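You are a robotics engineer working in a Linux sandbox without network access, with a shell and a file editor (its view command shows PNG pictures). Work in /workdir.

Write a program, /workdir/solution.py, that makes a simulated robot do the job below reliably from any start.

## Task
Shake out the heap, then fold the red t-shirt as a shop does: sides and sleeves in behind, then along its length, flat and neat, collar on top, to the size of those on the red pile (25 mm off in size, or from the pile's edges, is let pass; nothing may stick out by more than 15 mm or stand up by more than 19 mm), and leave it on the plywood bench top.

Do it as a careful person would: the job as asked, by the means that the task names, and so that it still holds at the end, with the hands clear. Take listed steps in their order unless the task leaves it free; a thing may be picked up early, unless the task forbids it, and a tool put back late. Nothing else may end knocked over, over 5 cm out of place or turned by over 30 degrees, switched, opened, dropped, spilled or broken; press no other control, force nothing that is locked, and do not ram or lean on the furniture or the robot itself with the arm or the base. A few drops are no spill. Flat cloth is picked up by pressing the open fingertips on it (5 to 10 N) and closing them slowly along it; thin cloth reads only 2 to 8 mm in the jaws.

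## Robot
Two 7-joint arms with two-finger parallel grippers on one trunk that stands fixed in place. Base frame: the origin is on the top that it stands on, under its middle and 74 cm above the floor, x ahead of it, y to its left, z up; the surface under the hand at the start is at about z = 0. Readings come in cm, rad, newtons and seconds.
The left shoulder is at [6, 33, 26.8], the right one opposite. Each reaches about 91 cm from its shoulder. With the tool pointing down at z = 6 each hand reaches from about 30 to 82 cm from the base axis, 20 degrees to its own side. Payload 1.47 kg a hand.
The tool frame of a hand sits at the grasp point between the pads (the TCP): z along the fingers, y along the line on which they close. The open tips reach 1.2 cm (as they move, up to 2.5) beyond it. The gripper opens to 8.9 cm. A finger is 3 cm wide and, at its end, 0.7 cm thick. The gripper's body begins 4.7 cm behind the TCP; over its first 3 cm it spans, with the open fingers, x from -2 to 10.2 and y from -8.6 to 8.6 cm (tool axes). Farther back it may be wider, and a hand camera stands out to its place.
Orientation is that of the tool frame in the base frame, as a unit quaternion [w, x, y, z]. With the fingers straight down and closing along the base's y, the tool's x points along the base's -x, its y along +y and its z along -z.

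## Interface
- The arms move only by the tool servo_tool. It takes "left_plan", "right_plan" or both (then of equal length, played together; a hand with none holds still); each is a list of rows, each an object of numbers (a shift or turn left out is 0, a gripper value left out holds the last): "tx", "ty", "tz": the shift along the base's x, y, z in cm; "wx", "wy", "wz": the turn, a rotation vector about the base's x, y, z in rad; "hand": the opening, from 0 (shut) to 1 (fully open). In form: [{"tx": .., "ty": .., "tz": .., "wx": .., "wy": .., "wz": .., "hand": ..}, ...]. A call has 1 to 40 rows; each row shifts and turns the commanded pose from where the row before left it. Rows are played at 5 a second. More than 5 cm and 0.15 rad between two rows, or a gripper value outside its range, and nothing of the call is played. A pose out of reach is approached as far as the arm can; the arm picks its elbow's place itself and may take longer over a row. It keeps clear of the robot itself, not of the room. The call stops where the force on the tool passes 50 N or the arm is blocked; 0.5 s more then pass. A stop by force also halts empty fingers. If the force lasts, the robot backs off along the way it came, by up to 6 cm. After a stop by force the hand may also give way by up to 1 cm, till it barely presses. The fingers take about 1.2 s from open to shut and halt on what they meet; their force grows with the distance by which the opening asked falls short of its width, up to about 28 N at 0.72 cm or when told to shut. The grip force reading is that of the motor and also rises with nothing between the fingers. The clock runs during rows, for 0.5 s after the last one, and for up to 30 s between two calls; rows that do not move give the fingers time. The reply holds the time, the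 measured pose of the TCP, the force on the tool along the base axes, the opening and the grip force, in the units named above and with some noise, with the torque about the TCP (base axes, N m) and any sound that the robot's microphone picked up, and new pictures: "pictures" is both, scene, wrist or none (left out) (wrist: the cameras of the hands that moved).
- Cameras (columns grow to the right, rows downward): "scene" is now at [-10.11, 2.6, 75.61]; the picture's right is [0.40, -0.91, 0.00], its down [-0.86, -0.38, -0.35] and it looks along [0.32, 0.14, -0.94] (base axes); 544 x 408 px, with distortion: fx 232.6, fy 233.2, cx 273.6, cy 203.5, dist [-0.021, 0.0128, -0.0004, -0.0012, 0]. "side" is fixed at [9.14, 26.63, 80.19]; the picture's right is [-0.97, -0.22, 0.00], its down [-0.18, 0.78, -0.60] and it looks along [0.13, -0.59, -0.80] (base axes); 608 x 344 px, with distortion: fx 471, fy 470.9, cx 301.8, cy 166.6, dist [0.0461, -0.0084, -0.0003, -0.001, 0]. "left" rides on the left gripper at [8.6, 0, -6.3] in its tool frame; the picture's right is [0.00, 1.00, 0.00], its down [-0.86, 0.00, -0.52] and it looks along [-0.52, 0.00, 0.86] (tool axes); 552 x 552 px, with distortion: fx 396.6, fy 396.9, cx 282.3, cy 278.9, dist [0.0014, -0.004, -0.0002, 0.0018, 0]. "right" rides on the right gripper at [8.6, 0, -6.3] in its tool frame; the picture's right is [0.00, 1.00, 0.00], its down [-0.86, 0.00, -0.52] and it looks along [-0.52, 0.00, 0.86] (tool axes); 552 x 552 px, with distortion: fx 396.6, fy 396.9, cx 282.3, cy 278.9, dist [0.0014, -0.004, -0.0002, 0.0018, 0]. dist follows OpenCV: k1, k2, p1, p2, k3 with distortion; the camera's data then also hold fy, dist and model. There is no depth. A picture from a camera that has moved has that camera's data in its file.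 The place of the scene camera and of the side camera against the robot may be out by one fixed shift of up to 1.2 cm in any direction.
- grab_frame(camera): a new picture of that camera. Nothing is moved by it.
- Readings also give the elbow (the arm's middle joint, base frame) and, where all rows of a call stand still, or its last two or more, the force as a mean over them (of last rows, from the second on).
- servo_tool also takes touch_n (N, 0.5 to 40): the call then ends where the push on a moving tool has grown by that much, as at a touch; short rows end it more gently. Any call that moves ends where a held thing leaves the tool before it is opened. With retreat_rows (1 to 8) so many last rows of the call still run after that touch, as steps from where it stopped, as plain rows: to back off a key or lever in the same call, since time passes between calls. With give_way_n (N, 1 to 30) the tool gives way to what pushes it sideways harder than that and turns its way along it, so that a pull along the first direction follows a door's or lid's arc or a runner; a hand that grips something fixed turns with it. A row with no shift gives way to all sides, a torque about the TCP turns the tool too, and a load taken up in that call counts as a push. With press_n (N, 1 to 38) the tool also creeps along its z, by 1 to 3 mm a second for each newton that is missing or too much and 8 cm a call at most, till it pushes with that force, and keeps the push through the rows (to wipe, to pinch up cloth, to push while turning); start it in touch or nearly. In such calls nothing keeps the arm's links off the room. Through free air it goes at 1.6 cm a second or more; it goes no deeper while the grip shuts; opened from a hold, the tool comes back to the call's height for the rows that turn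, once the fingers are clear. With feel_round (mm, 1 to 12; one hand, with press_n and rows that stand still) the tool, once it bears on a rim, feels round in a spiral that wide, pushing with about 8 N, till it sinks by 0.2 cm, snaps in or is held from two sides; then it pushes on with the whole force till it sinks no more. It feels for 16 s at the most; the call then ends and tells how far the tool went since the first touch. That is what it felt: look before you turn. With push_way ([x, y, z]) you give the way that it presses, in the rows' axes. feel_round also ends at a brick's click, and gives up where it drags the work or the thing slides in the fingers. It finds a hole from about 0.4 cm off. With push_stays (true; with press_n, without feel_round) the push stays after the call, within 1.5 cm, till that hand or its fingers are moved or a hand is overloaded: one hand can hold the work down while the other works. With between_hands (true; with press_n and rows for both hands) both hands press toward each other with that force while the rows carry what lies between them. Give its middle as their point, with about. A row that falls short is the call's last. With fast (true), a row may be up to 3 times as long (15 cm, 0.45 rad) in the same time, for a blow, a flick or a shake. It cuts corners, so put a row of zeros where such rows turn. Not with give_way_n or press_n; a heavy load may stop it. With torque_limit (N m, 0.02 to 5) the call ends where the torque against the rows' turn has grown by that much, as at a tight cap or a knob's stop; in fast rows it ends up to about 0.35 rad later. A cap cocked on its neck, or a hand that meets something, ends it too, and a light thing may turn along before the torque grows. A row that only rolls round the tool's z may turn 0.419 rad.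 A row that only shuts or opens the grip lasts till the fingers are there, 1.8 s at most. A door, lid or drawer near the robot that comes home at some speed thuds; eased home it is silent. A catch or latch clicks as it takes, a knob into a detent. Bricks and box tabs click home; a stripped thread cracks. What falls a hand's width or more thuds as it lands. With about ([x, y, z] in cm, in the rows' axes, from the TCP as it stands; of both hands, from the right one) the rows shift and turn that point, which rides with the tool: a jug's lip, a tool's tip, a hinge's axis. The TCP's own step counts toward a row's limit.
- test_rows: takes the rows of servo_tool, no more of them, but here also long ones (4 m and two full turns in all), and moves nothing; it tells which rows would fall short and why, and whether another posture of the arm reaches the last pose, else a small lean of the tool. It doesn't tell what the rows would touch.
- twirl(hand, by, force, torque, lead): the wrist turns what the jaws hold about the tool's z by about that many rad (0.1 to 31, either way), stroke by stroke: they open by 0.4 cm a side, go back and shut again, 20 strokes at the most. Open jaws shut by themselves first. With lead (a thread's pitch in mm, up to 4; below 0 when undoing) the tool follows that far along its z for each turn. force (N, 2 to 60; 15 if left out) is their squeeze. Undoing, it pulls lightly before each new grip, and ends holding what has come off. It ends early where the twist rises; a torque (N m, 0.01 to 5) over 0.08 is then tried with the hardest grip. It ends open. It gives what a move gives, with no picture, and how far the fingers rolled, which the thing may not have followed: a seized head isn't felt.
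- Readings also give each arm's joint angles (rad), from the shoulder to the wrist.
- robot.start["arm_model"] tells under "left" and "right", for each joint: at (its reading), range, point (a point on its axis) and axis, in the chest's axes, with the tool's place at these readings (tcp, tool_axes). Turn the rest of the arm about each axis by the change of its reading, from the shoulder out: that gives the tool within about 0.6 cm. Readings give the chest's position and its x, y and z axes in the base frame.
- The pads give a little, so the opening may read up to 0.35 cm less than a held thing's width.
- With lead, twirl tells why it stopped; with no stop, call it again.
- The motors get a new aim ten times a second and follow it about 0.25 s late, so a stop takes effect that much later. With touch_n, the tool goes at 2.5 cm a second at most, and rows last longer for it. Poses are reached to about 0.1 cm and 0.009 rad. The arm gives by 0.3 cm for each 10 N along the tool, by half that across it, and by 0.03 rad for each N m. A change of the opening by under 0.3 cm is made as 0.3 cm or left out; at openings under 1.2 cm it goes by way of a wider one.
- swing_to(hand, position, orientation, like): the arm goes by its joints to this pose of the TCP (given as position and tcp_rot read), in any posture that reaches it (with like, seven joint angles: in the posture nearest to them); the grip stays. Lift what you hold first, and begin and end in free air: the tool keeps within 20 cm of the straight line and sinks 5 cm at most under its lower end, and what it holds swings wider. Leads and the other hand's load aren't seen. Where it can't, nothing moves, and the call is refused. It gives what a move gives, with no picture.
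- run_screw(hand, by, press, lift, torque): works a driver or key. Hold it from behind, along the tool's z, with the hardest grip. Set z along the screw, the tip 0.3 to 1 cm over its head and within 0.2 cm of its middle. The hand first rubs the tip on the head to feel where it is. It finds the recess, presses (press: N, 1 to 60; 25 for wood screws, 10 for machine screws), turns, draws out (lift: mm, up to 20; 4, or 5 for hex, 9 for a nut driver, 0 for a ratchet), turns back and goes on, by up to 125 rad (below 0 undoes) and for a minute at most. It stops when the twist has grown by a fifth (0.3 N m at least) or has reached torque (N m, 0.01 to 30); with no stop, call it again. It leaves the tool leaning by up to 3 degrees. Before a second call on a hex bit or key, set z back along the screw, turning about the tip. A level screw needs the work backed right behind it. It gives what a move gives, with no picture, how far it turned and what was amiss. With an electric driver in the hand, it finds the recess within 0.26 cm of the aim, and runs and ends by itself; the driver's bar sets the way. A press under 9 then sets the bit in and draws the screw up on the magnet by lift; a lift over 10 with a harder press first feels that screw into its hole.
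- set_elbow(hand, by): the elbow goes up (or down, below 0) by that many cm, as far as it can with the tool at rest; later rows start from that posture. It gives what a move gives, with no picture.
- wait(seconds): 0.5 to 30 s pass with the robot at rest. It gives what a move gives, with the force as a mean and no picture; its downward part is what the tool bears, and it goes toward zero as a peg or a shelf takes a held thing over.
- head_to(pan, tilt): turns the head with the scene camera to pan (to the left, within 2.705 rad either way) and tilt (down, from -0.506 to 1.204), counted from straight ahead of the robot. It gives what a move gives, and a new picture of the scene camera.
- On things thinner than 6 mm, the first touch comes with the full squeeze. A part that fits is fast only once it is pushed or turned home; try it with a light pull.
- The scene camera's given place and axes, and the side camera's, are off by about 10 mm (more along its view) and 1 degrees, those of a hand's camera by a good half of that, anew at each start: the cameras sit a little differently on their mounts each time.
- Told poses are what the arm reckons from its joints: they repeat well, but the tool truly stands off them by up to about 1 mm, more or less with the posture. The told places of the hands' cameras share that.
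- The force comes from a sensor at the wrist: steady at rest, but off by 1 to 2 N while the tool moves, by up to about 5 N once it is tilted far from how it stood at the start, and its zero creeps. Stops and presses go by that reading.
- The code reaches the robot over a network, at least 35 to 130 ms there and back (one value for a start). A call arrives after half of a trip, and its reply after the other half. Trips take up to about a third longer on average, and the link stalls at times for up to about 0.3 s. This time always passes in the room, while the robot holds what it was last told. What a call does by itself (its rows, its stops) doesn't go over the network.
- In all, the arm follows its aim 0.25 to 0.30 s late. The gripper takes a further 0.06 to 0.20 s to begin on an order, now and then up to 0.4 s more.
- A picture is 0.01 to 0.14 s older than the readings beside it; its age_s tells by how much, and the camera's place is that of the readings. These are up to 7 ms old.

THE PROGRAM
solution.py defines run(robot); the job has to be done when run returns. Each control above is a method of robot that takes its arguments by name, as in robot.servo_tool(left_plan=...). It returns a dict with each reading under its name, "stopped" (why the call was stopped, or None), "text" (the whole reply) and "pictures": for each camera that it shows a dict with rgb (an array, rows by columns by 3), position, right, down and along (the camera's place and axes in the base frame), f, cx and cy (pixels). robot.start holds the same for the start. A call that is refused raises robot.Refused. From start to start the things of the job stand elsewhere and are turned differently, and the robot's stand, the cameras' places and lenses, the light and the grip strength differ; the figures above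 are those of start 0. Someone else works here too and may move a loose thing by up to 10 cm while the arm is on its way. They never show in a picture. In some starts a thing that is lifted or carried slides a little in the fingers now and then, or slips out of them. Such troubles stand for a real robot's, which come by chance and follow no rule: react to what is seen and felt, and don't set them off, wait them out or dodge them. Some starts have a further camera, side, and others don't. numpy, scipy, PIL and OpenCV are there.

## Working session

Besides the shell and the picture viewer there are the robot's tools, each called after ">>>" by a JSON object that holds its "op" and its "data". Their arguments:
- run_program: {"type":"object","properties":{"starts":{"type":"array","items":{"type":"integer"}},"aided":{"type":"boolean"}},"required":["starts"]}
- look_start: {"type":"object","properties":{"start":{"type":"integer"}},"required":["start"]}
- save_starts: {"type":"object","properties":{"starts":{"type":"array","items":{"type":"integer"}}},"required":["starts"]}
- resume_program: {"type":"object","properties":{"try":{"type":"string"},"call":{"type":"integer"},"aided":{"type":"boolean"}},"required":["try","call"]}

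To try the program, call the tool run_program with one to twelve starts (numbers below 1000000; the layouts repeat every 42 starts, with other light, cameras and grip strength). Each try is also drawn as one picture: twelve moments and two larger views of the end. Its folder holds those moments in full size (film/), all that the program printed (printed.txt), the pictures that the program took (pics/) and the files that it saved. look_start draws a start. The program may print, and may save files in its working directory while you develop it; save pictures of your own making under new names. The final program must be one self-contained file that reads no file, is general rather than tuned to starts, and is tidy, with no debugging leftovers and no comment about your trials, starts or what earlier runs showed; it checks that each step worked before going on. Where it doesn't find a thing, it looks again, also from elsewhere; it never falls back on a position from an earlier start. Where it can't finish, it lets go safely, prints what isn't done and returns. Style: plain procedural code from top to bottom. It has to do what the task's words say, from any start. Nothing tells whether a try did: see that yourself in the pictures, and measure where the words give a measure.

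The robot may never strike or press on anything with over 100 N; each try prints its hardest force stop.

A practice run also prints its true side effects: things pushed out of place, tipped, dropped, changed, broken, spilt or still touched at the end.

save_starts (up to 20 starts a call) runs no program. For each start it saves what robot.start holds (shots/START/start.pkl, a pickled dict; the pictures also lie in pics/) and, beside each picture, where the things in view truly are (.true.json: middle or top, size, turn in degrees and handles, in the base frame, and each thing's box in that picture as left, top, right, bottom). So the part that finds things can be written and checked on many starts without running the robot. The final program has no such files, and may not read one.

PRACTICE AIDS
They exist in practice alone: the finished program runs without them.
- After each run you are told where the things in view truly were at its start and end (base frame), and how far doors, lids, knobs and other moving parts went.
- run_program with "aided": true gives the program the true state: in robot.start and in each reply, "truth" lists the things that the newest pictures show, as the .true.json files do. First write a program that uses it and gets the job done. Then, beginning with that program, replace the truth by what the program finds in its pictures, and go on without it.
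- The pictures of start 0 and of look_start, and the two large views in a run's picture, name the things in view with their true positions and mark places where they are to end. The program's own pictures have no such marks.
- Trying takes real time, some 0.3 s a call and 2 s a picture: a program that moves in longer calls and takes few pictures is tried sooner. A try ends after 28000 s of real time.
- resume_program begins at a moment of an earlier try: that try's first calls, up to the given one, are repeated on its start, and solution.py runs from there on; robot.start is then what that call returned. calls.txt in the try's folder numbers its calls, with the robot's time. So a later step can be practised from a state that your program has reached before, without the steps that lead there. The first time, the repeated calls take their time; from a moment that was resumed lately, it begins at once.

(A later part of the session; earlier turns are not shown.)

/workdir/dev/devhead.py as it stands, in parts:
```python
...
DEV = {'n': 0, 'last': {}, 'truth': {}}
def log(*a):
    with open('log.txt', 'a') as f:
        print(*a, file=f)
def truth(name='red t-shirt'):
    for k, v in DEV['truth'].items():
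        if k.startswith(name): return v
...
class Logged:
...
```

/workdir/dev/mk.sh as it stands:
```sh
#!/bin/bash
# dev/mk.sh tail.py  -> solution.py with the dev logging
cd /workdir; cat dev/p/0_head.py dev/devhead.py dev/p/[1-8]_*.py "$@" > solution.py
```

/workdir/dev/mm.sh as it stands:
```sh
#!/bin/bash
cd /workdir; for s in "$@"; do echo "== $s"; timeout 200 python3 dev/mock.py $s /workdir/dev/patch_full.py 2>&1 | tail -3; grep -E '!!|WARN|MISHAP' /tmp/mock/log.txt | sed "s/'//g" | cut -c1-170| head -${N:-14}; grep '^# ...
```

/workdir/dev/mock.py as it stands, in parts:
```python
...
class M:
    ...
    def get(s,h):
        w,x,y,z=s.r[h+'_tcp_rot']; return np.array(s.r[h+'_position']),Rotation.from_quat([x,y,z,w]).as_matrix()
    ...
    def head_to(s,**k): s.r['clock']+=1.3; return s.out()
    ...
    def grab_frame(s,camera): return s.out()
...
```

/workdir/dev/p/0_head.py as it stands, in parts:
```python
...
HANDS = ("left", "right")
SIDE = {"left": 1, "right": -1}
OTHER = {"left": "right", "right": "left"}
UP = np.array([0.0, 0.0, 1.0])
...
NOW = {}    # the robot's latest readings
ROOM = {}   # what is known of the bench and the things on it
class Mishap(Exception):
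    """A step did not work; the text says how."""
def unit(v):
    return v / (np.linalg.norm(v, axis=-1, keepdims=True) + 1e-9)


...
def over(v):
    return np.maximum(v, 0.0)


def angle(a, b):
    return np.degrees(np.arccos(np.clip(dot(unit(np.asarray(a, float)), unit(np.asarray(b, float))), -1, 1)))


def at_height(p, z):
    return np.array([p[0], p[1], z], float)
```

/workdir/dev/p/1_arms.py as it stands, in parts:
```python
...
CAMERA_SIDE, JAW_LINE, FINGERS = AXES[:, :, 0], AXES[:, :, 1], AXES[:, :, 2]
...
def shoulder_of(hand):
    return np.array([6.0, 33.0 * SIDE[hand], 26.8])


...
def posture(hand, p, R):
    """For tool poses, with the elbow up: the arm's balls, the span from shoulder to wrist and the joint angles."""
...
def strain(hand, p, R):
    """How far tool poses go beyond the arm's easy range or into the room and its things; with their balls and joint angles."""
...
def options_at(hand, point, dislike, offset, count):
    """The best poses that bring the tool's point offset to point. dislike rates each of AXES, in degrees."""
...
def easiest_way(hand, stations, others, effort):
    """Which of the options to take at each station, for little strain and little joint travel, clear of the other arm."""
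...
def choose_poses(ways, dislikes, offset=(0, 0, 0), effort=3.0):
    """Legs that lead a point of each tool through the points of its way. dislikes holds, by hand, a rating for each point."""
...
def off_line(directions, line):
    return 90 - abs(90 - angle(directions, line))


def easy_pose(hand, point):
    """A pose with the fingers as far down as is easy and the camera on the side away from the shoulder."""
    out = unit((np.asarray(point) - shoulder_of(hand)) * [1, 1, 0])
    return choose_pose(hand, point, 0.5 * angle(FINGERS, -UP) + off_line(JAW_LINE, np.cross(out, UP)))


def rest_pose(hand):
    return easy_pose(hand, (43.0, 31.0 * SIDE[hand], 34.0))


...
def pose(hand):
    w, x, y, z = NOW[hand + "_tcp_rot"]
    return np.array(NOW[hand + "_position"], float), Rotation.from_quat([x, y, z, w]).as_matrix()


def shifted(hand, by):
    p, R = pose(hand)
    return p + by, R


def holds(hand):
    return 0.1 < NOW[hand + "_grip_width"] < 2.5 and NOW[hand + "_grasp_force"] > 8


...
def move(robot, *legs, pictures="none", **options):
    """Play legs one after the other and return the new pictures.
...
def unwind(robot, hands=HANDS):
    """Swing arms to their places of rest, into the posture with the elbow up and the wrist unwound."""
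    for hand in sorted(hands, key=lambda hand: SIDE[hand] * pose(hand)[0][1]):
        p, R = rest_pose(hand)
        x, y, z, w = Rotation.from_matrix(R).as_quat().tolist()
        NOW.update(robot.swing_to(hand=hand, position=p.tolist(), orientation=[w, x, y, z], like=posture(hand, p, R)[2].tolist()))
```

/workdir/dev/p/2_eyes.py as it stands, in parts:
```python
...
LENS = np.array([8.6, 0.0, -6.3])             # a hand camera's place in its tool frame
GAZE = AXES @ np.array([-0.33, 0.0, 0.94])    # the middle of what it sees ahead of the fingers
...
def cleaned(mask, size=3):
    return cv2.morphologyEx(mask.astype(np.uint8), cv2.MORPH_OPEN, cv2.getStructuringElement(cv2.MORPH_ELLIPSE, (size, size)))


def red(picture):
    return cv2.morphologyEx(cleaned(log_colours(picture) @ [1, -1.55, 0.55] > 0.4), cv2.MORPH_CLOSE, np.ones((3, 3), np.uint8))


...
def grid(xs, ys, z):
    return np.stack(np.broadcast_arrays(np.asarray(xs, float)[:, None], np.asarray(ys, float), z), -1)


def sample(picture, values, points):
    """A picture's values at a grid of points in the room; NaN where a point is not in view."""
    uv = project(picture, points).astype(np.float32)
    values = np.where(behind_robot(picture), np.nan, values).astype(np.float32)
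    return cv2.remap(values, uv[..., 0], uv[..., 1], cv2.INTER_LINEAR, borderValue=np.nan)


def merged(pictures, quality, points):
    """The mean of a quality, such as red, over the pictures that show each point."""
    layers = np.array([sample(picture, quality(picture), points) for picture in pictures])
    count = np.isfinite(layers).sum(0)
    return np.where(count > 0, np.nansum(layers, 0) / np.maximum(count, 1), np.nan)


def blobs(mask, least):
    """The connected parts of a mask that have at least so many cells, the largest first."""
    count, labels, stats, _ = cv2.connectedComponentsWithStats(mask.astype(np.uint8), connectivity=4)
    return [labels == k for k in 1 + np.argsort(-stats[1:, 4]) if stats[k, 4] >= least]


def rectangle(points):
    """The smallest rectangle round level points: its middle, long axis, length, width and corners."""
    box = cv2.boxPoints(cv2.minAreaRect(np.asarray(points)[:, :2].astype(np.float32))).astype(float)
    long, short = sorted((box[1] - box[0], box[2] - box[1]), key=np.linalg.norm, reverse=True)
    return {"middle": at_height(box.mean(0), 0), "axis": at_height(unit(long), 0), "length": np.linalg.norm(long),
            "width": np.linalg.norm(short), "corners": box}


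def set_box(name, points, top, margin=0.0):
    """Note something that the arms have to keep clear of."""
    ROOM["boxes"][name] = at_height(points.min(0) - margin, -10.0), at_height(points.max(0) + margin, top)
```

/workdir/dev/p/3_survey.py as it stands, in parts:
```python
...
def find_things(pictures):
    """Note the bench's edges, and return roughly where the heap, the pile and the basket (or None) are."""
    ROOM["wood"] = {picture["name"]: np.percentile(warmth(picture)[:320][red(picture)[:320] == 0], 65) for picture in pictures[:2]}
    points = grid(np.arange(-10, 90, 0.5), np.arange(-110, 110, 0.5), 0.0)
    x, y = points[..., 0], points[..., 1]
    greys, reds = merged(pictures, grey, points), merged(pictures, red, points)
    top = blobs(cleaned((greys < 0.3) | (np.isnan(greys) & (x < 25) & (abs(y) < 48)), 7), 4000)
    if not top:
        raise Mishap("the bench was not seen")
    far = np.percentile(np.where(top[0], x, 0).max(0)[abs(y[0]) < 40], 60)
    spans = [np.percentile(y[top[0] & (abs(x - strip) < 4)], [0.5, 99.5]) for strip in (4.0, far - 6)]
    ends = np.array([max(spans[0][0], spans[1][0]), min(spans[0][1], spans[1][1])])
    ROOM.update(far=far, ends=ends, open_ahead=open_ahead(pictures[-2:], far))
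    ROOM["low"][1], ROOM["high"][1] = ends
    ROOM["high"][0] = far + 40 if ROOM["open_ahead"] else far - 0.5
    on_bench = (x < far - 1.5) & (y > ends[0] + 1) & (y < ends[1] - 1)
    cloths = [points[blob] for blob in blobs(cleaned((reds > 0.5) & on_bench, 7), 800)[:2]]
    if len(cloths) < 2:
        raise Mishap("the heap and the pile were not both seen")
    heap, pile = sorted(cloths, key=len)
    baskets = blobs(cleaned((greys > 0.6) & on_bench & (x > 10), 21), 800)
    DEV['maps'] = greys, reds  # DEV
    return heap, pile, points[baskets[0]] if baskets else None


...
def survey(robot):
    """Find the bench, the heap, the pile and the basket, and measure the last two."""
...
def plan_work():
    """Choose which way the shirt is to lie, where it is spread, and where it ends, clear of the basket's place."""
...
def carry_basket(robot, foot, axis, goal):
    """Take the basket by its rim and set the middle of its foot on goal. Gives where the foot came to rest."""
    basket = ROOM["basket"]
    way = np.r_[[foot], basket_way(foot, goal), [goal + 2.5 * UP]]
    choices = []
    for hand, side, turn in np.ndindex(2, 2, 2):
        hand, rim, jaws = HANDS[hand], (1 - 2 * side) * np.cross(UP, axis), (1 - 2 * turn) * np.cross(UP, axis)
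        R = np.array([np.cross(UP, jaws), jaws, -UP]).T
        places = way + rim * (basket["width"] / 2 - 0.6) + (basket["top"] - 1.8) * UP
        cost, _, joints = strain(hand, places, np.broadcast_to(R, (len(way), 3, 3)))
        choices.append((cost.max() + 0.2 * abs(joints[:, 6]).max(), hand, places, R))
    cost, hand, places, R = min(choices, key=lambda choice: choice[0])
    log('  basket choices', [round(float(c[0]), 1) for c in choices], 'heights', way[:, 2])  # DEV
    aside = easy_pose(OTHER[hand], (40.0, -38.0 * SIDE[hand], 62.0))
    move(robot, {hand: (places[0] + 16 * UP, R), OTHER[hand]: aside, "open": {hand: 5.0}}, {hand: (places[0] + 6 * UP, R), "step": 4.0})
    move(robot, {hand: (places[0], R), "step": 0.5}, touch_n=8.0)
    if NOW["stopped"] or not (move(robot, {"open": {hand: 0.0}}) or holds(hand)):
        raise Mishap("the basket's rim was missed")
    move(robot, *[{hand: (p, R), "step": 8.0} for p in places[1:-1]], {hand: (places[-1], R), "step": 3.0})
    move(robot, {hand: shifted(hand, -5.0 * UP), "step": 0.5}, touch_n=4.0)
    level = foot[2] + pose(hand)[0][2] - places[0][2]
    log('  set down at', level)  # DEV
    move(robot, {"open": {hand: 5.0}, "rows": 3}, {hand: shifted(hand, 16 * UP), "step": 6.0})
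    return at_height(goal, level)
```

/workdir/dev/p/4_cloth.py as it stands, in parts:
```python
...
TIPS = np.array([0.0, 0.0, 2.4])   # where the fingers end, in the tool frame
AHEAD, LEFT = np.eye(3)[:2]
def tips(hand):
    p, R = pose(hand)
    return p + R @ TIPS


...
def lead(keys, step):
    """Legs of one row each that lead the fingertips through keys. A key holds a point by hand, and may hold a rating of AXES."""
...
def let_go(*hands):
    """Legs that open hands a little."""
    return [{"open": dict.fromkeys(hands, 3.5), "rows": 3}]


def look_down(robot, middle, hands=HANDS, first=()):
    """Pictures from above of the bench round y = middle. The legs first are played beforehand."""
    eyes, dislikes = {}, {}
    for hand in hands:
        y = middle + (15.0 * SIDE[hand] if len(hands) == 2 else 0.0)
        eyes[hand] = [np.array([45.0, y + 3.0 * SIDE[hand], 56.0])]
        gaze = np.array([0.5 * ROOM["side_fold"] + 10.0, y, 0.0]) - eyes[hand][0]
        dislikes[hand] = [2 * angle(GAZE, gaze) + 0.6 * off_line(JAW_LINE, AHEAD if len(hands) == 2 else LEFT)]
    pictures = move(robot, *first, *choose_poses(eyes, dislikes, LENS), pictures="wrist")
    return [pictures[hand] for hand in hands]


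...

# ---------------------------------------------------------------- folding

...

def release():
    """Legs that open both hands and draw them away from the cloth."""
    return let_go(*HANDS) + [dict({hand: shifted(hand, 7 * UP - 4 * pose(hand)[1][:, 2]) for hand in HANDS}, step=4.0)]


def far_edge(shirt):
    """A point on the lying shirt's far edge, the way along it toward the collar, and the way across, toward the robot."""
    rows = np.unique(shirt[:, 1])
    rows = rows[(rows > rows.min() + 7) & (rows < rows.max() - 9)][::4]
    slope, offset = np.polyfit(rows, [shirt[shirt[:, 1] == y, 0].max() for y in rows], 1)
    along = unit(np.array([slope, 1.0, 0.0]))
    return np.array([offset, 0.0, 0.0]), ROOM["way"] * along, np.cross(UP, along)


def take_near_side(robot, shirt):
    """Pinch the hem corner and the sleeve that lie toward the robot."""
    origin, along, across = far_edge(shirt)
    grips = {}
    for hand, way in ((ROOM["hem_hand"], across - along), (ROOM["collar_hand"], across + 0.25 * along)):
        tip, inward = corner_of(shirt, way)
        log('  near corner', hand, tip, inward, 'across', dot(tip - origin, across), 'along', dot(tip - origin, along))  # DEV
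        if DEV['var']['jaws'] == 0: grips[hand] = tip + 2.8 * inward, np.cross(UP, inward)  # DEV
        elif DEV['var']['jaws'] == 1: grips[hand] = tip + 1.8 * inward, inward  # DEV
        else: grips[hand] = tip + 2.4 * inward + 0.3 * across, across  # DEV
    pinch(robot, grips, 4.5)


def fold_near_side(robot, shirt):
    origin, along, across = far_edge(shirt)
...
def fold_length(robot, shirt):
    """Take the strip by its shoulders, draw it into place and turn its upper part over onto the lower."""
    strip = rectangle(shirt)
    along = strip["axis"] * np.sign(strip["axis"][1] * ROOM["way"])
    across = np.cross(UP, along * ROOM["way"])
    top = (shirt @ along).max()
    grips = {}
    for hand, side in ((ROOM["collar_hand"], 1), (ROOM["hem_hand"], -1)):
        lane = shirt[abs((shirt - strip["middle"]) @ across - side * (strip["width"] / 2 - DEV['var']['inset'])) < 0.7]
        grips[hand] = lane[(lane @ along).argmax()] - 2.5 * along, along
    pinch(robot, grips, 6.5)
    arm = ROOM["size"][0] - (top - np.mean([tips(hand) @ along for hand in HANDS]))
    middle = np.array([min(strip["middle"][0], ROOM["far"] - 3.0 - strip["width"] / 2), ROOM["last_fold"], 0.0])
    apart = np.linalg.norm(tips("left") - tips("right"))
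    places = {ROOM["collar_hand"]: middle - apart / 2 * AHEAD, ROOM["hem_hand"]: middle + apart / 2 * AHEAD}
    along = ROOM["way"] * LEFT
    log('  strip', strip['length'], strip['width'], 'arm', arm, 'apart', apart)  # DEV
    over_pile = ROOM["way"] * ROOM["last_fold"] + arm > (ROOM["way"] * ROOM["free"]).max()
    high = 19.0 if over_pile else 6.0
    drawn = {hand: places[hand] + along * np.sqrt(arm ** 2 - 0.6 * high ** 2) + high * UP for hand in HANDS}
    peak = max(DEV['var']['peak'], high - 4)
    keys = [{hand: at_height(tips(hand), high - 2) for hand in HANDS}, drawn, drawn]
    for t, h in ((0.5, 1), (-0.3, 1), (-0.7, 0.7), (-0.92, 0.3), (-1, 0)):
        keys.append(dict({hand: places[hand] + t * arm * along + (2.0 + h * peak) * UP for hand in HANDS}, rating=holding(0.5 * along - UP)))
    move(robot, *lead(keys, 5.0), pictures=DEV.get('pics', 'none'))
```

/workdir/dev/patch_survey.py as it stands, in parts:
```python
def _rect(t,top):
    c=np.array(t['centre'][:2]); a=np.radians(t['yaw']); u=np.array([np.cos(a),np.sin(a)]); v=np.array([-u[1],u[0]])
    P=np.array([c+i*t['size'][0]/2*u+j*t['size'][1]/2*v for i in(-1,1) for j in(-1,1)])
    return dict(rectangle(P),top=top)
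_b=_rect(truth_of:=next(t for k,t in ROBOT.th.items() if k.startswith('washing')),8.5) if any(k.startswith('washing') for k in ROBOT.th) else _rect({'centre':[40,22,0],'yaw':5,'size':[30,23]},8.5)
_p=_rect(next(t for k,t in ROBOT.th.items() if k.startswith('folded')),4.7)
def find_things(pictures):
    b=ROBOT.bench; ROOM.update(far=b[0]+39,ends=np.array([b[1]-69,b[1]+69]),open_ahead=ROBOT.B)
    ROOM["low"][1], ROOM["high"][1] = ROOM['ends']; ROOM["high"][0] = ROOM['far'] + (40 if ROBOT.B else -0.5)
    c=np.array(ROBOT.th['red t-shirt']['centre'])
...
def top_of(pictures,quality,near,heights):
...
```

View /workdir/dev/t.png

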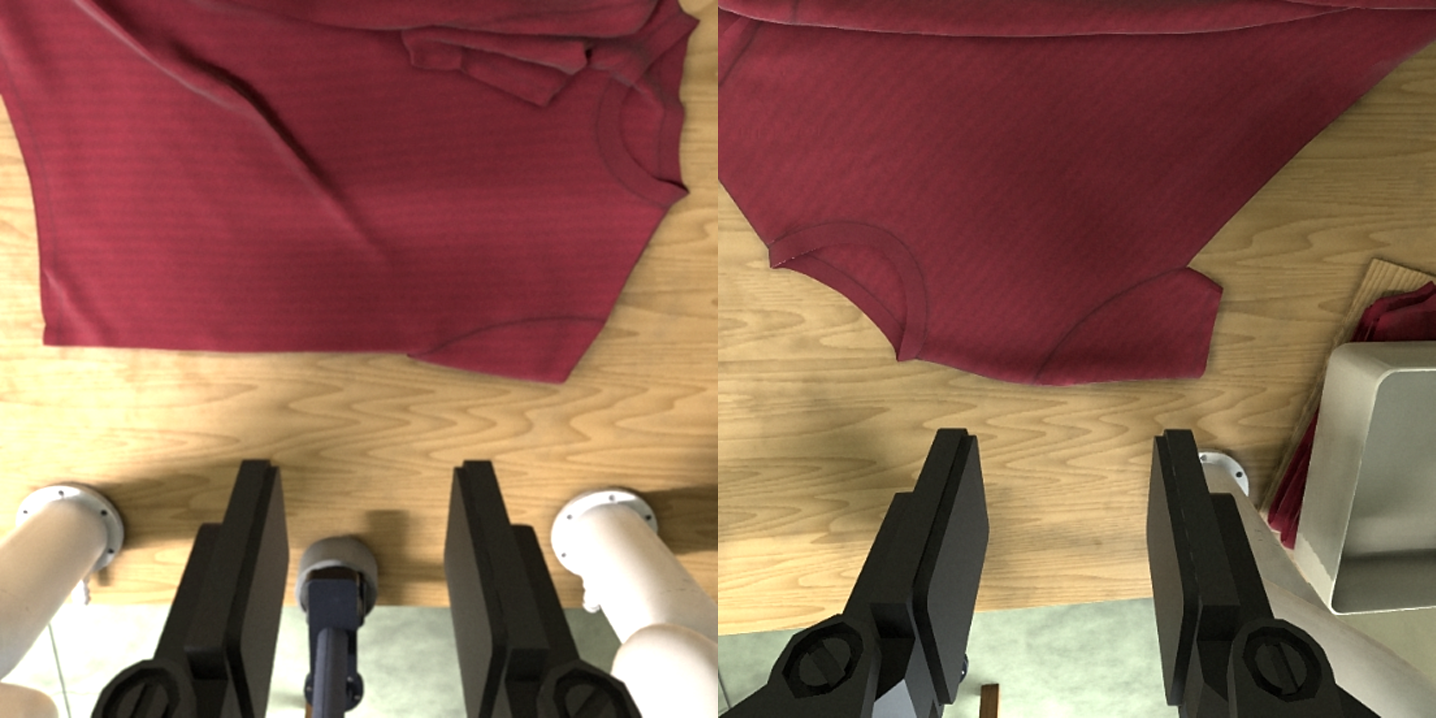

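```bash
cd /workdir; cp dev/p/4_cloth.py dev/old_4_cloth.py; python3 - <<'E'
p='dev/p/4_cloth.py'; s=open(p).read()
a=s.index('def look_down'); b=s.index('# ---------------------------------------------------------------- folding')
new='''def release(*hands):
    """Legs that open hands and draw them away from the cloth."""
    return let_go(*hands) + [dict({hand: shifted(hand, 7 * UP - 4 * pose(hand)[1][:, 2]) for hand in hands}, step=4.0)]


def look_down(robot, middle, first=()):
    """Two pictures from above of the bench round y = middle. The legs first are played beforehand."""
    eyes, dislikes = {}, {}
    for hand in HANDS:
        eyes[hand] = [np.array([45.0, middle + 18.0 * SIDE[hand], 56.0])]
        gaze = np.array([0.5 * ROOM["side_fold"] + 10.0, middle + 15.0 * SIDE[hand], 0.0]) - eyes[hand][0]
        dislikes[hand] = [2 * angle(GAZE, gaze) + 0.6 * off_line(JAW_LINE, AHEAD)]
    return list(move(robot, *first, *choose_poses(eyes, dislikes, LENS), pictures="wrist").values())


def look_at(robot, hand, near, first=()):
    """A picture from above of the bench round near. The legs first are played beforehand."""
    eye = at_height(near + 11.0 * AHEAD + 9.0 * SIDE[hand] * LEFT, 52.0)
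    dislike = 2 * angle(GAZE, at_height(near + 4.0 * AHEAD, 0.0) - eye) + 0.3 * off_line(JAW_LINE, LEFT)
    other = next((leg[OTHER[hand]] for leg in first[::-1] if OTHER[hand] in leg), pose(OTHER[hand]))
    station = options_at(hand, eye, dislike, LENS, 300)
    pick = easiest_way(hand, [station], [posture(OTHER[hand], *other)[0]], 3.0)[0]
    return [move(robot, *first, {hand: (station["p"][pick], station["R"][pick])}, pictures="wrist")[hand]]


def shirt_in(pictures):
    """The points of the bench that the shirt covers, those of its rim, and how much of the bench round each of these it covers."""
    points = grid(np.arange(5.0, ROOM["far"] + 8, 0.25), np.arange(*ROOM["ends"], 0.25), 0.5)
    low, high = ROOM["boxes"]["pile"]
    on_pile = ((points > low - 1.5) & (points < high + 1.5)).all(-1)
    parts = blobs(cleaned((merged(pictures, red, points) > 0.45) & ~on_pile, 3), 1000)
    if not parts:
        raise Mishap("the shirt was not seen")
    mask = parts[0].astype(np.uint8)
    columns, rows = max(cv2.findContours(mask, cv2.RETR_EXTERNAL, cv2.CHAIN_APPROX_NONE)[0], key=len)[:, 0].T
    disc = cv2.getStructuringElement(cv2.MORPH_ELLIPSE, (41, 41)).astype(np.float32)
    fill = cv2.filter2D(mask.astype(np.float32), -1, disc / disc.sum(), borderType=cv2.BORDER_CONSTANT)
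    points[..., 2] = 0.0
    return {"points": points[parts[0]], "rim": points[rows, columns], "fill": fill[rows, columns], "pictures": pictures}


def corner_of(shirt, way):
    """The corner of the lying shirt that is farthest along way, the sharper the better, and the direction from it inward."""
    tip = shirt["rim"][(shirt["rim"] @ unit(np.asarray(way, float)) - 14 * shirt["fill"]).argmax()]
    return tip, unit(shirt["points"][np.linalg.norm(shirt["points"] - tip, axis=1) < 6.0].mean(0) - tip)


def pinch(robot, grips, opening=4.5):
    """Pick up cloth from the bench, and tell whether it is held. grips gives, by hand, the place and the line of the jaws."""
    upright = 0.6 * angle(FINGERS, -UP) + 2000 * abs(JAW_LINE[:, 2]) + 200 * over(-0.3 - CAMERA_SIDE[:, 2])
    ways = {hand: [at_height(point, 0.7)] for hand, (point, _) in grips.items()}
    dislikes = {hand: [upright + 1.5 * off_line(JAW_LINE, line)] for hand, (_, line) in grips.items()}
    poses = {hand: (p + 1.5 * abs(R[2, 0]) * UP, R) for hand, (p, R) in choose_poses(ways, dislikes, TIPS)[0].items()}
    move(robot, dict({hand: (p + 9 * UP, R) for hand, (p, R) in poses.items()}, open=dict.fromkeys(grips, opening)),
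         dict({hand: (p + 2 * UP, R) for hand, (p, R) in poses.items()}, step=4.0), dict(poses, step=2.0), pictures=DEV.get('pics', 'none'))
    try:  # DEV
        move(robot, {"rows": 2}, {"open": dict.fromkeys(grips, 0.0)}, {}, press_n=7.0, push_way=[0, 0, -1], pictures=DEV.get('pics', 'none'))
    except robot.Refused:  # DEV
        for hand in grips: move(robot, {"rows": 2}, {"open": {hand: 0.0}}, {}, press_n=7.0, push_way=[0, 0, -1], pictures=DEV.get('pics', 'none'))  # DEV
    return all(map(holds, grips))


def take_corner(robot, hand, near, way, first):
    """Take with one hand the corner of the lying shirt, close to near, that is farthest along way."""
    for _ in range(3):
        tip, inward = corner_of(shirt_in(look_at(robot, hand, near, first)), way)
        log('  corner', tip, inward)  # DEV
        if np.linalg.norm((tip - near)[:2]) > 32:
            raise Mishap("the shirt's corner does not lie where it was put down")
        if pinch(robot, {hand: (tip + 2.8 * inward, np.cross(UP, inward))}):
            ROOM["newest"] = hand
            log_grip(hand)  # DEV
            return tip
        near, first = tip, release(hand)
    raise Mishap("the fingers did not catch the shirt's corner")


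# ---------------------------------------------------------------- shaking out

def pick_up(robot):
    """Take a part of the heap that sticks out far and that a hand gets at easily. Gives that hand."""
    shirt = shirt_in(look_down(robot, 0.5 * ROOM["middle"], release(*HANDS)))
    choices = []
    for turn in np.radians(np.arange(0, 360, 20)):
        tip, inward = corner_of(shirt, [np.cos(turn), np.sin(turn), 0])
        point = tip + 3.0 * inward
        bulk = (np.linalg.norm(shirt["points"] - tip, axis=1) < 7.0).sum() / 16
        bulk += sum(over(40 - 6 * np.linalg.norm(point - missed)) for missed in ROOM["missed"])
        for hand in HANDS:
            cost = strain(hand, *easy_pose(hand, at_height(point, 3.0)))[0] + 0.2 * over(25 - point[0])
            choices.append((bulk + 10 * cost + 0.2 * np.linalg.norm(point - shoulder_of(hand)), hand, point, inward))
    _, hand, point, inward = min(choices, key=lambda choice: choice[0])
    ROOM["missed"].append(point)
    move(robot, {OTHER[hand]: rest_pose(OTHER[hand])})
    if not pinch(robot, {hand: (point, np.cross(UP, inward))}, 6.0):
        raise Mishap("the fingers did not catch the heap")
    ROOM["missed"].clear()
    return hand


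def take_lowest(robot, holder):
    """Let the shirt hang from one hand, trail its lowest end onto the bench and take that with the other.

    Gives about how much cloth there is between the hands.
    """
    hand, side = OTHER[holder], SIDE[holder]
    end = np.array([min(56.0, ROOM["far"] - 9.0), np.clip(ROOM["middle"] + 26.0 * side, *ROOM["free"] + [6, -6]), 0.0])
    start = np.array([27.0, np.clip(end[1] - 44.0 * side, -20.0, 20.0), 0.0])
    travel = end - start
    wait = np.array([45.0, start[1] - 34.0 * side, 40.0])
    way = [at_height(0.5 * (tips(holder) + start), max(45.0, tips(holder)[2])), at_height(start, 84.0), at_height(start, 82.0),
           at_height(start + 0.7 * travel, 82.0 - 0.62 * np.linalg.norm(travel)), at_height(end, 34.0)]
    first = let_go(hand) + lead([{holder: point, hand: wait} for point in way], 8.0)
    tip = take_corner(robot, hand, start + 10 * unit(travel), -travel, first)
    return np.linalg.norm(end - tip) + 34.0


def level(span, x, y, z):
    """A key with both hands level, span apart."""
    return {hand: np.array([x, y + SIDE[hand] * span / 2, z]) for hand in HANDS}


def shake(robot, span, y, z):
    """Raise the shirt in both hands, span apart at first, draw it taut and shake it.

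    Gives the length of the held edge, and how deep the shirt hangs near each hand.
    """
    move(robot, *lead([level(span, 45.0, y, z), dict(level(span + 16, 45.0, y, z), step=99.0)], 8.0)[:-1])
    apart = {hand: shifted(hand, min(14.0, 42.0 - span / 2) * SIDE[hand] * LEFT) for hand in HANDS}
    scene = move(robot, dict(apart, step=0.5), touch_n=3.0, pictures="scene")["scene"]
    length, depths = np.linalg.norm(tips("left") - tips("right")), {}
    for hand in HANDS:
        drop, inward = np.meshgrid(np.arange(4.0, 50.0), np.arange(12.0, 22.0))
        seen = sample(scene, red(scene), tips(hand) - inward[..., None] * SIDE[hand] * LEFT - drop[..., None] * UP)
        depths[hand] = np.median(np.where(seen > 0.5, drop, 0).max(1))
    log('  length', length, depths); log_grip('left'); log_grip('right')  # DEV
    jerks = [dict({hand: shifted(hand, -by * SIDE[hand] * LEFT + dz * UP) for hand in HANDS}, step=14.0) for by, dz in ((4, -10), (1, 0))]
    move(robot, *jerks * 2, {}, pictures=DEV.get('pics', 'none'))
    if not all(map(holds, HANDS)):
        raise Mishap("the shirt slipped while it was shaken")
    return length, depths


def change_grip(robot, hand, span, y, depth, near, way):
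    """Lay the shirt, which hangs by depth, with its lowest part toward the robot, and take a corner there with one hand."""
    keys = [level(span, 25.0, y, depth + 4), level(span, 32.0, y, depth - 6), level(span, 52.0, y, depth - 25)]
    move(robot, *lead(keys, 7.0), pictures=DEV.get('pics', 'none'))
    p, R = shifted(hand, -10.0 * SIDE[hand] * LEFT)
    first = [{hand: (p, R), "step": 7.0}] + let_go(hand) + [{hand: (p + 9 * UP - 4 * AHEAD, R), "step": 7.0}]
    take_corner(robot, hand, np.array([26.0, y + near, 0.0]), way, first)


def take_side(robot):
    """Get the shirt, however it lies or is held, into the hands by a hem corner and the sleeve of that side."""
    hem, collar, way, free = ROOM["hem_hand"], ROOM["collar_hand"], ROOM["way"], ROOM["free"]
    if not any(map(holds, HANDS)):
        take_lowest(robot, pick_up(robot))
    holder = ROOM["newest"] if holds(ROOM["newest"]) else OTHER[ROOM["newest"]]
    y = np.clip(0.0, *free + [24, -24])
    length, depths = shake(robot, np.clip(take_lowest(robot, holder) - 12.0, 40.0, 64.0), y, 58.0)
    if length < 66 or max(depths.values()) < 1.25 * min(depths.values()):
        raise Mishap("the shirt does not hang by a hem corner and the sleeve across from it")
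    at_hem = min(HANDS, key=depths.get)
    change_grip(robot, collar, length - 2, y, 44.0, 10.0 * SIDE[at_hem], [-1, 0.15 * SIDE[at_hem], 0])
    if at_hem == collar:
        y = np.clip(-12.0 * way, *free + [24, -24])
        length, depths = shake(robot, 46.0, y, 60.0)
        if min(depths.values()) < 30:
            raise Mishap("the shirt does not hang by its sleeves")
        change_grip(robot, hem, length - 2, y, 49.0, 20.0 * way, [-1, 0.9 * way, 0])


'''
s=s[:a]+new+s[b:]
a=s.index('def release():'); b=s.index('def far_edge')
s=s[:a]+s[b:]
s=s.replace('''    rows = np.unique(shirt[:, 1])
    rows = rows[(rows > rows.min() + 7) & (rows < rows.max() - 9)][::4]
    slope, offset = np.polyfit(rows, [shirt[shirt[:, 1] == y, 0].max() for y in rows], 1)''','''    rim = shirt["rim"]
    rows = np.unique(rim[:, 1])
    rows = rows[(rows > rows.min() + 7) & (rows < rows.max() - 9)][::4]
    slope, offset = np.polyfit(rows, [rim[rim[:, 1] == y, 0].max() for y in rows], 1)''')
s=s.replace('''    pinch(robot, grips, 4.5)


def fold_near_side''','''    if not pinch(robot, grips):
        raise Mishap("the fingers did not catch the shirt's near side")


def fold_near_side''')
s=s.replace('''    strip = rectangle(shirt)
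''','''    shirt = shirt["points"]
    strip = rectangle(shirt)
''')
s=s.replace('''    pinch(robot, grips, 6.5)
''','''    if not pinch(robot, grips, 6.5):
        raise Mishap("the fingers did not catch the shirt's shoulders")
''')
open(p,'w').write(s)

p='dev/p/3_survey.py'; s=open(p).read()
s=s.replace('''    ROOM["high"][0] = far + 40 if ROOM["open_ahead"] else far - 0.5''','''    ROOM["low"][0], ROOM["high"][0] = (-20.0, far + 40) if ROOM["open_ahead"] else (-32.0, far - 0.5)''')
s=s.replace("touch_n=4.0)\n    level","touch_n=7.0)\n    level")
open(p,'w').write(s)

p='dev/devhead.py'; s=open(p).read()
s+='''def log_grip(hand):
    if not truth(): return
    d = np.linalg.norm(np.array(truth()['own_corners']) - tips(hand), axis=1)
    log('  grip', hand, ['H0', 'H1', 'S1', 'S0'][d.argmin()], round(d.min(), 1))
def true_front_up():
    c = np.array(truth()['own_corners'])
    return np.cross(c[1] - c[0], np.array(truth()['neck']) - c[:2].mean(0))[2] > 0
'''
open(p,'w').write(s)
E
cat > dev/x_full.py <<'E'


def run(robot):
    robot = Logged(robot)
    NOW.update(robot.start)
    rng = np.random.default_rng(int(robot.start['pictures']['scene']['rgb'].sum()))
    DEV['var'] = dict(jaws=int(rng.integers(3)), lean=float(rng.choice([0, 0.6])), inset=float(rng.choice([2.5, 5.0])), peak=float(rng.choice([6, 12, 20])))
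    log(DEV['var'])
    ROOM.update(arms=robot.start["arm_model"], rounds=0, missed=[], newest='left', low=np.array([-20., -60, -0.5]), high=np.array([66., 51, 200]), boxes={'pole': (np.array([-12., -4, 0]), np.array([6., 4, 80]))})
    unwind(robot)
    survey(robot)
    plan_work()
    basket, pile = ROOM['basket'], ROOM['pile']
    foot, axis = basket['middle'], basket['axis']
    for _ in range(3):
        try:
            parked = carry_basket(robot, foot, axis, at_height(pile['middle'], pile['top'] + 1.0)); break
        except Mishap as mishap:
            log('MISHAP', mishap)
            hand = min(HANDS, key=lambda hand: tips(hand)[2])
            move(robot, *release(hand))
            foot, axis = find_basket(robot, at_height(tips(hand), 0))
    set_box('basket', basket['corners'] + (parked - basket['middle'])[:2], parked[2] + basket['top'])
    NOW.update(robot.head_to(pan=np.radians(0.4 * ROOM['middle']), tilt=0.8))
    del ROOM['boxes']['heap']
    DEV['pics'] = 'both'
    t0 = NOW['clock']
    while NOW['clock'] < t0 + 110:
        log('STATE', NOW['clock'], [hand for hand in HANDS if holds(hand)])
        try:
            take_side(robot)
            for _ in range(2):
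                length, depths = shake(robot, 40.0, ROOM['middle'] - 2 * ROOM['way'], 70.0)
                if not 44 < length < 58: raise Mishap('not the side')
                lay_and_fold(robot, length - 2)
                shirt = shirt_in(look_down(robot, ROOM['middle'], release(*HANDS)))
                log('  front up', true_front_up())
                if not true_front_up() or NOW['clock'] > t0 + 115 or _: break
                take_near_side(robot, shirt)
            fold_near_side(robot, shirt)
            shirt = shirt_in(look_down(robot, ROOM['middle'], release(*HANDS)))
            fold_length(robot, shirt)
            look_down(robot, ROOM['last_fold'] - ROOM['way'] * 18, release(*HANDS))
            robot.grab_frame(camera='scene')
            break
        except Mishap as mishap:
            log('MISHAP', mishap)
            move(robot, dict({hand: shifted(hand, max(0, 8 - tips(hand)[2]) * UP) for hand in HANDS}, step=4.0), pictures='scene')
E
cat > dev/patch_full.py <<'E'
exec(open('/workdir/dev/patch_survey.py').read())
def find_basket(robot,near):
    look_closely(robot,near,near[2]); return near,_b['axis']
_S={}
def _poly(P):
    g=grid(np.arange(0,90,.25),np.arange(-100,100,.25),0.0); m=np.zeros(g.shape[:2],np.uint8)
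    cv2.fillPoly(m,[np.array([[(y+100)*4,x*4] for x,y in P],np.int32)],1)
    c,r=cv2.findContours(m,0,1)[0][0][:,0].T
    return dict(points=g[m>0],rim=g[r,c],fill=np.zeros(len(r)),pictures=[])
def shirt_in(pictures):
    c=sys._getframe(1); w,m,f=ROOM['way'],ROOM['middle'],ROOM['side_fold']
    if c.f_code.co_name=='take_corner':
        n,d=c.f_locals['near'],-unit(np.array(c.f_locals['way'],float)); n=n-(4 if c.f_back.f_code.co_name=='change_grip' else 8)*d; e=np.cross(UP,d)
        return _poly([n[:2],(n+20*d+15*e)[:2],(n+20*d-15*e)[:2]])
    if c.f_code.co_name=='pick_up':
        h=np.array(ROBOT.th['red t-shirt']['centre']); return _poly([(h[0]+12*np.cos(a),h[1]+12*np.sin(a)) for a in np.arange(0,6.2,.7)])
    U=lambda u:m+w*(u-31)
    if _S['last']=='lay': return _poly([(f,U(0)),(f,U(60)),(f-23,U(62)),(f-35,U(57)),(f-46,U(50)),(f-41,U(36)),(f-36,U(38)),(f-36,U(0))])
    return _poly([(f,U(0)),(f,U(60)),(f-6,U(62)),(f-22,U(62)),(f-28,U(60)),(f-28,U(0))])
def _wrap(f,tag):
    def g(*a): r=f(*a); _S['last']=tag; return r
    return g
lay_and_fold=_wrap(lay_and_fold,'lay'); fold_near_side=_wrap(fold_near_side,'near')
def true_front_up():
    _S['f']=_S.get('f',0)+1; return os.environ.get('FL','0')=='1' and _S['f']<=2
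def log_grip(h): pass
_st=M.servo_tool
def _servo(s,**k):
    if k.get('touch_n')==3.0:
        L={58:75,60:59,70:51}[_S['z']]; n=max(1,int(L-np.linalg.norm(tips('left')-tips('right'))))
        for h in HANDS: k[h+'_plan']=k[h+'_plan'][:n]
    r=_st(s,**k)
    return r
M.servo_tool=_servo
_sh=shake
def shake(robot,span,y,z):
    _S['z']=int(z); l,d=_sh(robot,span,y,z)
    h=ROOM['collar_hand' if os.environ.get('SW','0')=='1' else 'hem_hand']
    return l,({h:18,OTHER[h]:32} if z==58 else dict(left=45,right=45))
for h in HANDS: ROBOT.r[h+'_grasp_force']=0
_lc=look_closely
def look_closely(*a):
    r=_lc(*a)
    for h in HANDS: ROBOT.r[h+'_grasp_force']=NOW[h+'_grasp_force']=0
    return r
E
export OPENBLAS_NUM_THREADS=1; dev/mk.sh dev/x_full.py; dev/mm.sh 1 17 5 ; SW=1 FL=1 dev/mm.sh 2 23 11
```

```text
== 1
  File "<string>", line 352, in move
  File "<string>", line 332, in plan_leg
Mishap: the left arm has no room
  !! {left short: (53.4, 12)} of 13
#18 [    1 cpu 1.1] 42.3 13rows look_down<pick_up<take_side  WARN {l short: 18.1} 
MISHAP the left arm has no room
  !! {left short: (72.5, 0), left table: (4.6, 0)} of 1
#19 [    1 cpu 1.4] 43.1 1rows   WARN {l walls: 7.0, l short: 103.1, l pole/3: 7.5, l beyond/3: 7.5, l further/5: 6.0} 
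  !! {left short: (76.7, 5), left table: (4.6, 3)} of 12
#20 [    1 cpu 1.5] 46.1 12rows look_down<pick_up<take_side  WARN {l walls: 7.2, l short: 94.8, l beyond/3: 7.5, l further/4: 6.5, l pole/3: 7.5, l further/5: 1.1} 
MISHAP the left arm has no room
  !! {left short: (76.3, 0), left table: (4.6, 0)} of 1
#21 [    2 cpu 1.8] 46.9 1rows   WARN {l walls: 7.1, l short: 104.1, l clash: 11.7, l pole/3: 6.3, l beyond/3: 7.5, l further/3: 7.5} 
  !! {left short: (77.5, 5), left table: (4.6, 10)} of 11
#22 [    2 cpu 1.8] 49.7 11rows look_down<pick_up<take_side  WARN {l walls: 7.2, l short: 89.3, l beyond/3: 7.5, l further/3: 7.2, l clash: 5.1, l pole/3: 6.9, r clash: 5
MISHAP the left arm has no room
  !! {left short: (74.7, 0), left table: (4.6, 0)} of 1
#86 [    6 cpu 6.7] 116.9 15rows pick_up<take_side  WARN {'l walls': 18.4, 'l short': 113.9, 'l beyond/3': 7.5, 'l further/3': 7.5, 'l long': 1} 
== 17
  File "<string>", line 352, in move
  File "<string>", line 332, in plan_leg
Mishap: the left arm has no room
  !! {left short: (57.3, 12)} of 13
#18 [    1 cpu 1.1] 41.5 13rows look_down<pick_up<take_side  WARN {l short: 44.0} 
MISHAP the left arm has no room
  !! {left short: (73.9, 0), left table: (4.6, 0)} of 1
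#19 [    1 cpu 1.4] 42.3 1rows   WARN {l walls: 7.1, l short: 94.3, l clash: 4.1, l pole/3: 7.3, l beyond/3: 7.5, l further/4: 6.5} 
  !! {left short: (77.9, 5), left table: (4.7, 8)} of 9
#20 [    1 cpu 1.4] 44.7 9rows look_down<pick_up<take_side  WARN {l walls: 7.2, l short: 89.1, l beyond/3: 7.5, l further/3: 7.5, l clash: 7.4, l pole/3: 6.6, r clash: 7.
MISHAP the left arm has no room
  !! {left short: (74.2, 0), left table: (4.7, 0)} of 1
#21 [    1 cpu 1.7] 45.5 1rows   WARN {l walls: 7.1, l short: 100.2, l clash: 10.4, l pole/3: 6.5, l beyond/3: 7.5, l further/3: 7.5} 
MISHAP the left arm has no room
  !! {left short: (73.6, 0), left table: (4.6, 0)} of 1
#22 [    2 cpu 1.8] 46.3 1rows   WARN {l walls: 7.2, l short: 89.5, l beyond/3: 7.5, l further/3: 7.5, l clash: 6.7, l pole/3: 6.7, r clash: 6.7, l further/5: 6.0} 
  !! {left short: (78.4, 5), left table: (4.7, 1)} of 9
#56 [    5 cpu 5.6] 91.3 10rows look_down<pick_up<take_side  WARN {'l walls': 14.9, 'l short': 126.1, 'l beyond/3': 7.5, 'l further/3': 7.5, 'l beyond/4': 6.5} 
== 5
  File "<string>", line 352, in move
  File "<string>", line 332, in plan_leg
Mishap: the right arm has no room
  !! {left short: (47.0, 11)} of 12
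#18 [    1 cpu 1.0] 39.5 12rows look_down<pick_up<take_side  WARN {l short: 25.4} 
  !! {left short: (87.5, 11), left j7: (0.1, 11)} of 15
#19 [    1 cpu 1.3] 43.1 15rows pick_up<take_side  WARN {l short: 38.1, l basket/3: 1.5, l long: 1} 
  !! {left short: (0.9, 7)} of 11
#23 [    2 cpu 2.1] 57.5 11rows pinch<take_corner<take_lowest  WARN {l short: 6.5, l pole/3: 7.5} 
#24 [    2 cpu 2.1] 58.9 4rows pinch<take_corner<take_lowest  WARN {l pole/3: 7.5} 
#25 [    3 cpu 2.8] 65.7 31rows look_at<take_corner<take_lowest  WARN {l pole/3: 7.5} 
#32 [    3 cpu 3.6] 85.1 15rows look_at<take_corner<change_grip  WARN {l pole/3: 6.8} 
#33 [    3 cpu 3.7] 87.9 11rows pinch<take_corner<change_grip  WARN {l pole/3: 7.0} 
#34 [    4 cpu 3.7] 89.3 4rows pinch<take_corner<change_grip  WARN {l pole/3: 7.0} 
#35 [    4 cpu 4.0] 92.1 11rows shake<shake  WARN {l pole/3: 7.5} 
#36 [    4 cpu 4.1] 94.9 28rows shake<shake  WARN {r short: 8.4} 
#37 [    4 cpu 4.1] 96.5 5rows shake<shake  WARN {r short: 10.9} 
#41 [    5 cpu 5.1] 110.7 10rows look_down<pick_up<take_side  WARN {'r short': 4.4} 
== 2
#12 [    1 cpu 0.7] 26.8 13rows carry_basket  WARN {r heap/11: 3.0} 
#13 [    1 cpu 0.7] 27.6 1rows carry_basket  WARN {r heap/11: 3.0} 
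#14 [    1 cpu 0.9] 33.2 25rows carry_basket  WARN {r heap/11: 3.0} 
  !! {left short: (6.2, 5)} of 13
#18 [    1 cpu 1.0] 42.1 13rows look_down<pick_up<take_side  WARN {l short: 12.6} 
#22 [    2 cpu 2.1] 55.3 35rows look_at<take_corner<take_lowest  WARN {l pole/3: 1.7} 
#23 [    2 cpu 2.2] 57.9 10rows pinch<take_corner<take_lowest  WARN {l pole/3: 7.4} 
#24 [    2 cpu 2.2] 59.3 4rows pinch<take_corner<take_lowest  WARN {l pole/3: 6.5} 
#25 [    3 cpu 2.9] 66.7 34rows look_at<take_corner<take_lowest  WARN {l pole/3: 7.5} 
#33 [    4 cpu 3.8] 85.7 11rows pinch<take_corner<change_grip  WARN {l pole/3: 4.3, l walls: 1.2} 
#34 [    4 cpu 3.8] 87.1 4rows pinch<take_corner<change_grip  WARN {l walls: 1.1, l pole/3: 3.2} 
MISHAP the left arm has no room
#35 [    4 cpu 4.0] 88.1 2rows   WARN {l walls: 4.0, l pole/3: 3.3} 
#36 [    4 cpu 4.7] 95.1 32rows look_at<take_corner<take_lowest  WARN {l walls: 0.5, l pole/3: 3.4} 
#88 [   12 cpu 12.5] 231.1 grab_frame    
== 23
  File "<string>", line 352, in move
  File "<string>", line 332, in plan_leg
Mishap: the left arm has no room
  !! {left short: (45.2, 11)} of 12
#18 [    1 cpu 1.0] 38.9 12rows look_down<pick_up<take_side  WARN {l short: 13.5} 
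  !! {left short: (81.0, 11), left sidewall: (0.5, 6), left j7: (0.1, 11)} of 15
#19 [    1 cpu 1.4] 42.5 15rows pick_up<take_side  WARN {l short: 33.2, l long: 1} 
#22 [    2 cpu 2.2] 54.3 37rows look_at<take_corner<take_lowest  WARN {l pole/3: 2.6} 
#23 [    2 cpu 2.3] 57.1 11rows pinch<take_corner<take_lowest  WARN {l pole/3: 7.5} 
#24 [    2 cpu 2.3] 58.5 4rows pinch<take_corner<take_lowest  WARN {l pole/3: 7.5} 
#25 [    3 cpu 3.1] 65.3 31rows look_at<take_corner<take_lowest  WARN {l pole/3: 7.5} 
#31 [    4 cpu 3.9] 81.5 11rows change_grip<take_side  WARN {l pole/3: 3.0} 
#32 [    4 cpu 4.0] 85.1 15rows look_at<take_corner<change_grip  WARN {l pole/3: 3.3} 
#33 [    4 cpu 4.1] 87.9 11rows pinch<take_corner<change_grip  WARN {l pole/3: 7.5} 
#34 [    4 cpu 4.1] 89.3 4rows pinch<take_corner<change_grip  WARN {l pole/3: 7.5} 
#35 [    4 cpu 4.4] 92.1 11rows shake<shake<take_side  WARN {l pole/3: 7.5} 
#36 [    4 cpu 4.5] 95.3 28rows shake<shake<take_side  WARN {r short: 13.8} 
#48 [    6 cpu 6.6] 127.9 9rows look_down<pick_up<take_side  WARN {'r short': 3.1} 
== 11
#12 [    1 cpu 0.8] 26.0 13rows carry_basket  WARN {l heap/10: 3.2} 
#13 [    1 cpu 0.8] 26.8 1rows carry_basket  WARN {l heap/10: 3.3} 
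#14 [    1 cpu 0.9] 31.6 21rows carry_basket  WARN {l heap/12: 1.0} 
  !! {right short: (41.7, 11)} of 12
#18 [    1 cpu 1.1] 40.3 12rows look_down<pick_up<take_side  WARN {r short: 34.5} 
  !! {right short: (88.1, 11), right j7: (0.1, 11)} of 15
#19 [    1 cpu 1.4] 43.9 15rows pick_up<take_side  WARN {r short: 30.6, r long: 1} 
  !! {right short: (0.4, 6)} of 10
#23 [    2 cpu 2.3] 57.3 10rows pinch<take_corner<take_lowest  WARN {r short: 4.8, r pole/3: 6.3} 
#24 [    2 cpu 2.3] 58.7 4rows pinch<take_corner<take_lowest  WARN {r pole/3: 5.8} 
#25 [    3 cpu 3.1] 66.1 34rows look_at<take_corner<take_lowest  WARN {r pole/3: 7.5} 
  !! {right backwall: (0.7, 10)} of 11
#33 [    4 cpu 4.1] 85.7 11rows pinch<take_corner<change_grip  WARN {r pole/3: 4.8, r walls: 0.7} 
  !! {right backwall: (0.7, 0)} of 4
#77 [   12 cpu 11.7] 205.3 1rows   WARN {'r walls': 3.6, 'r pole/3': 5.1, 'r short': 3.0} 
```

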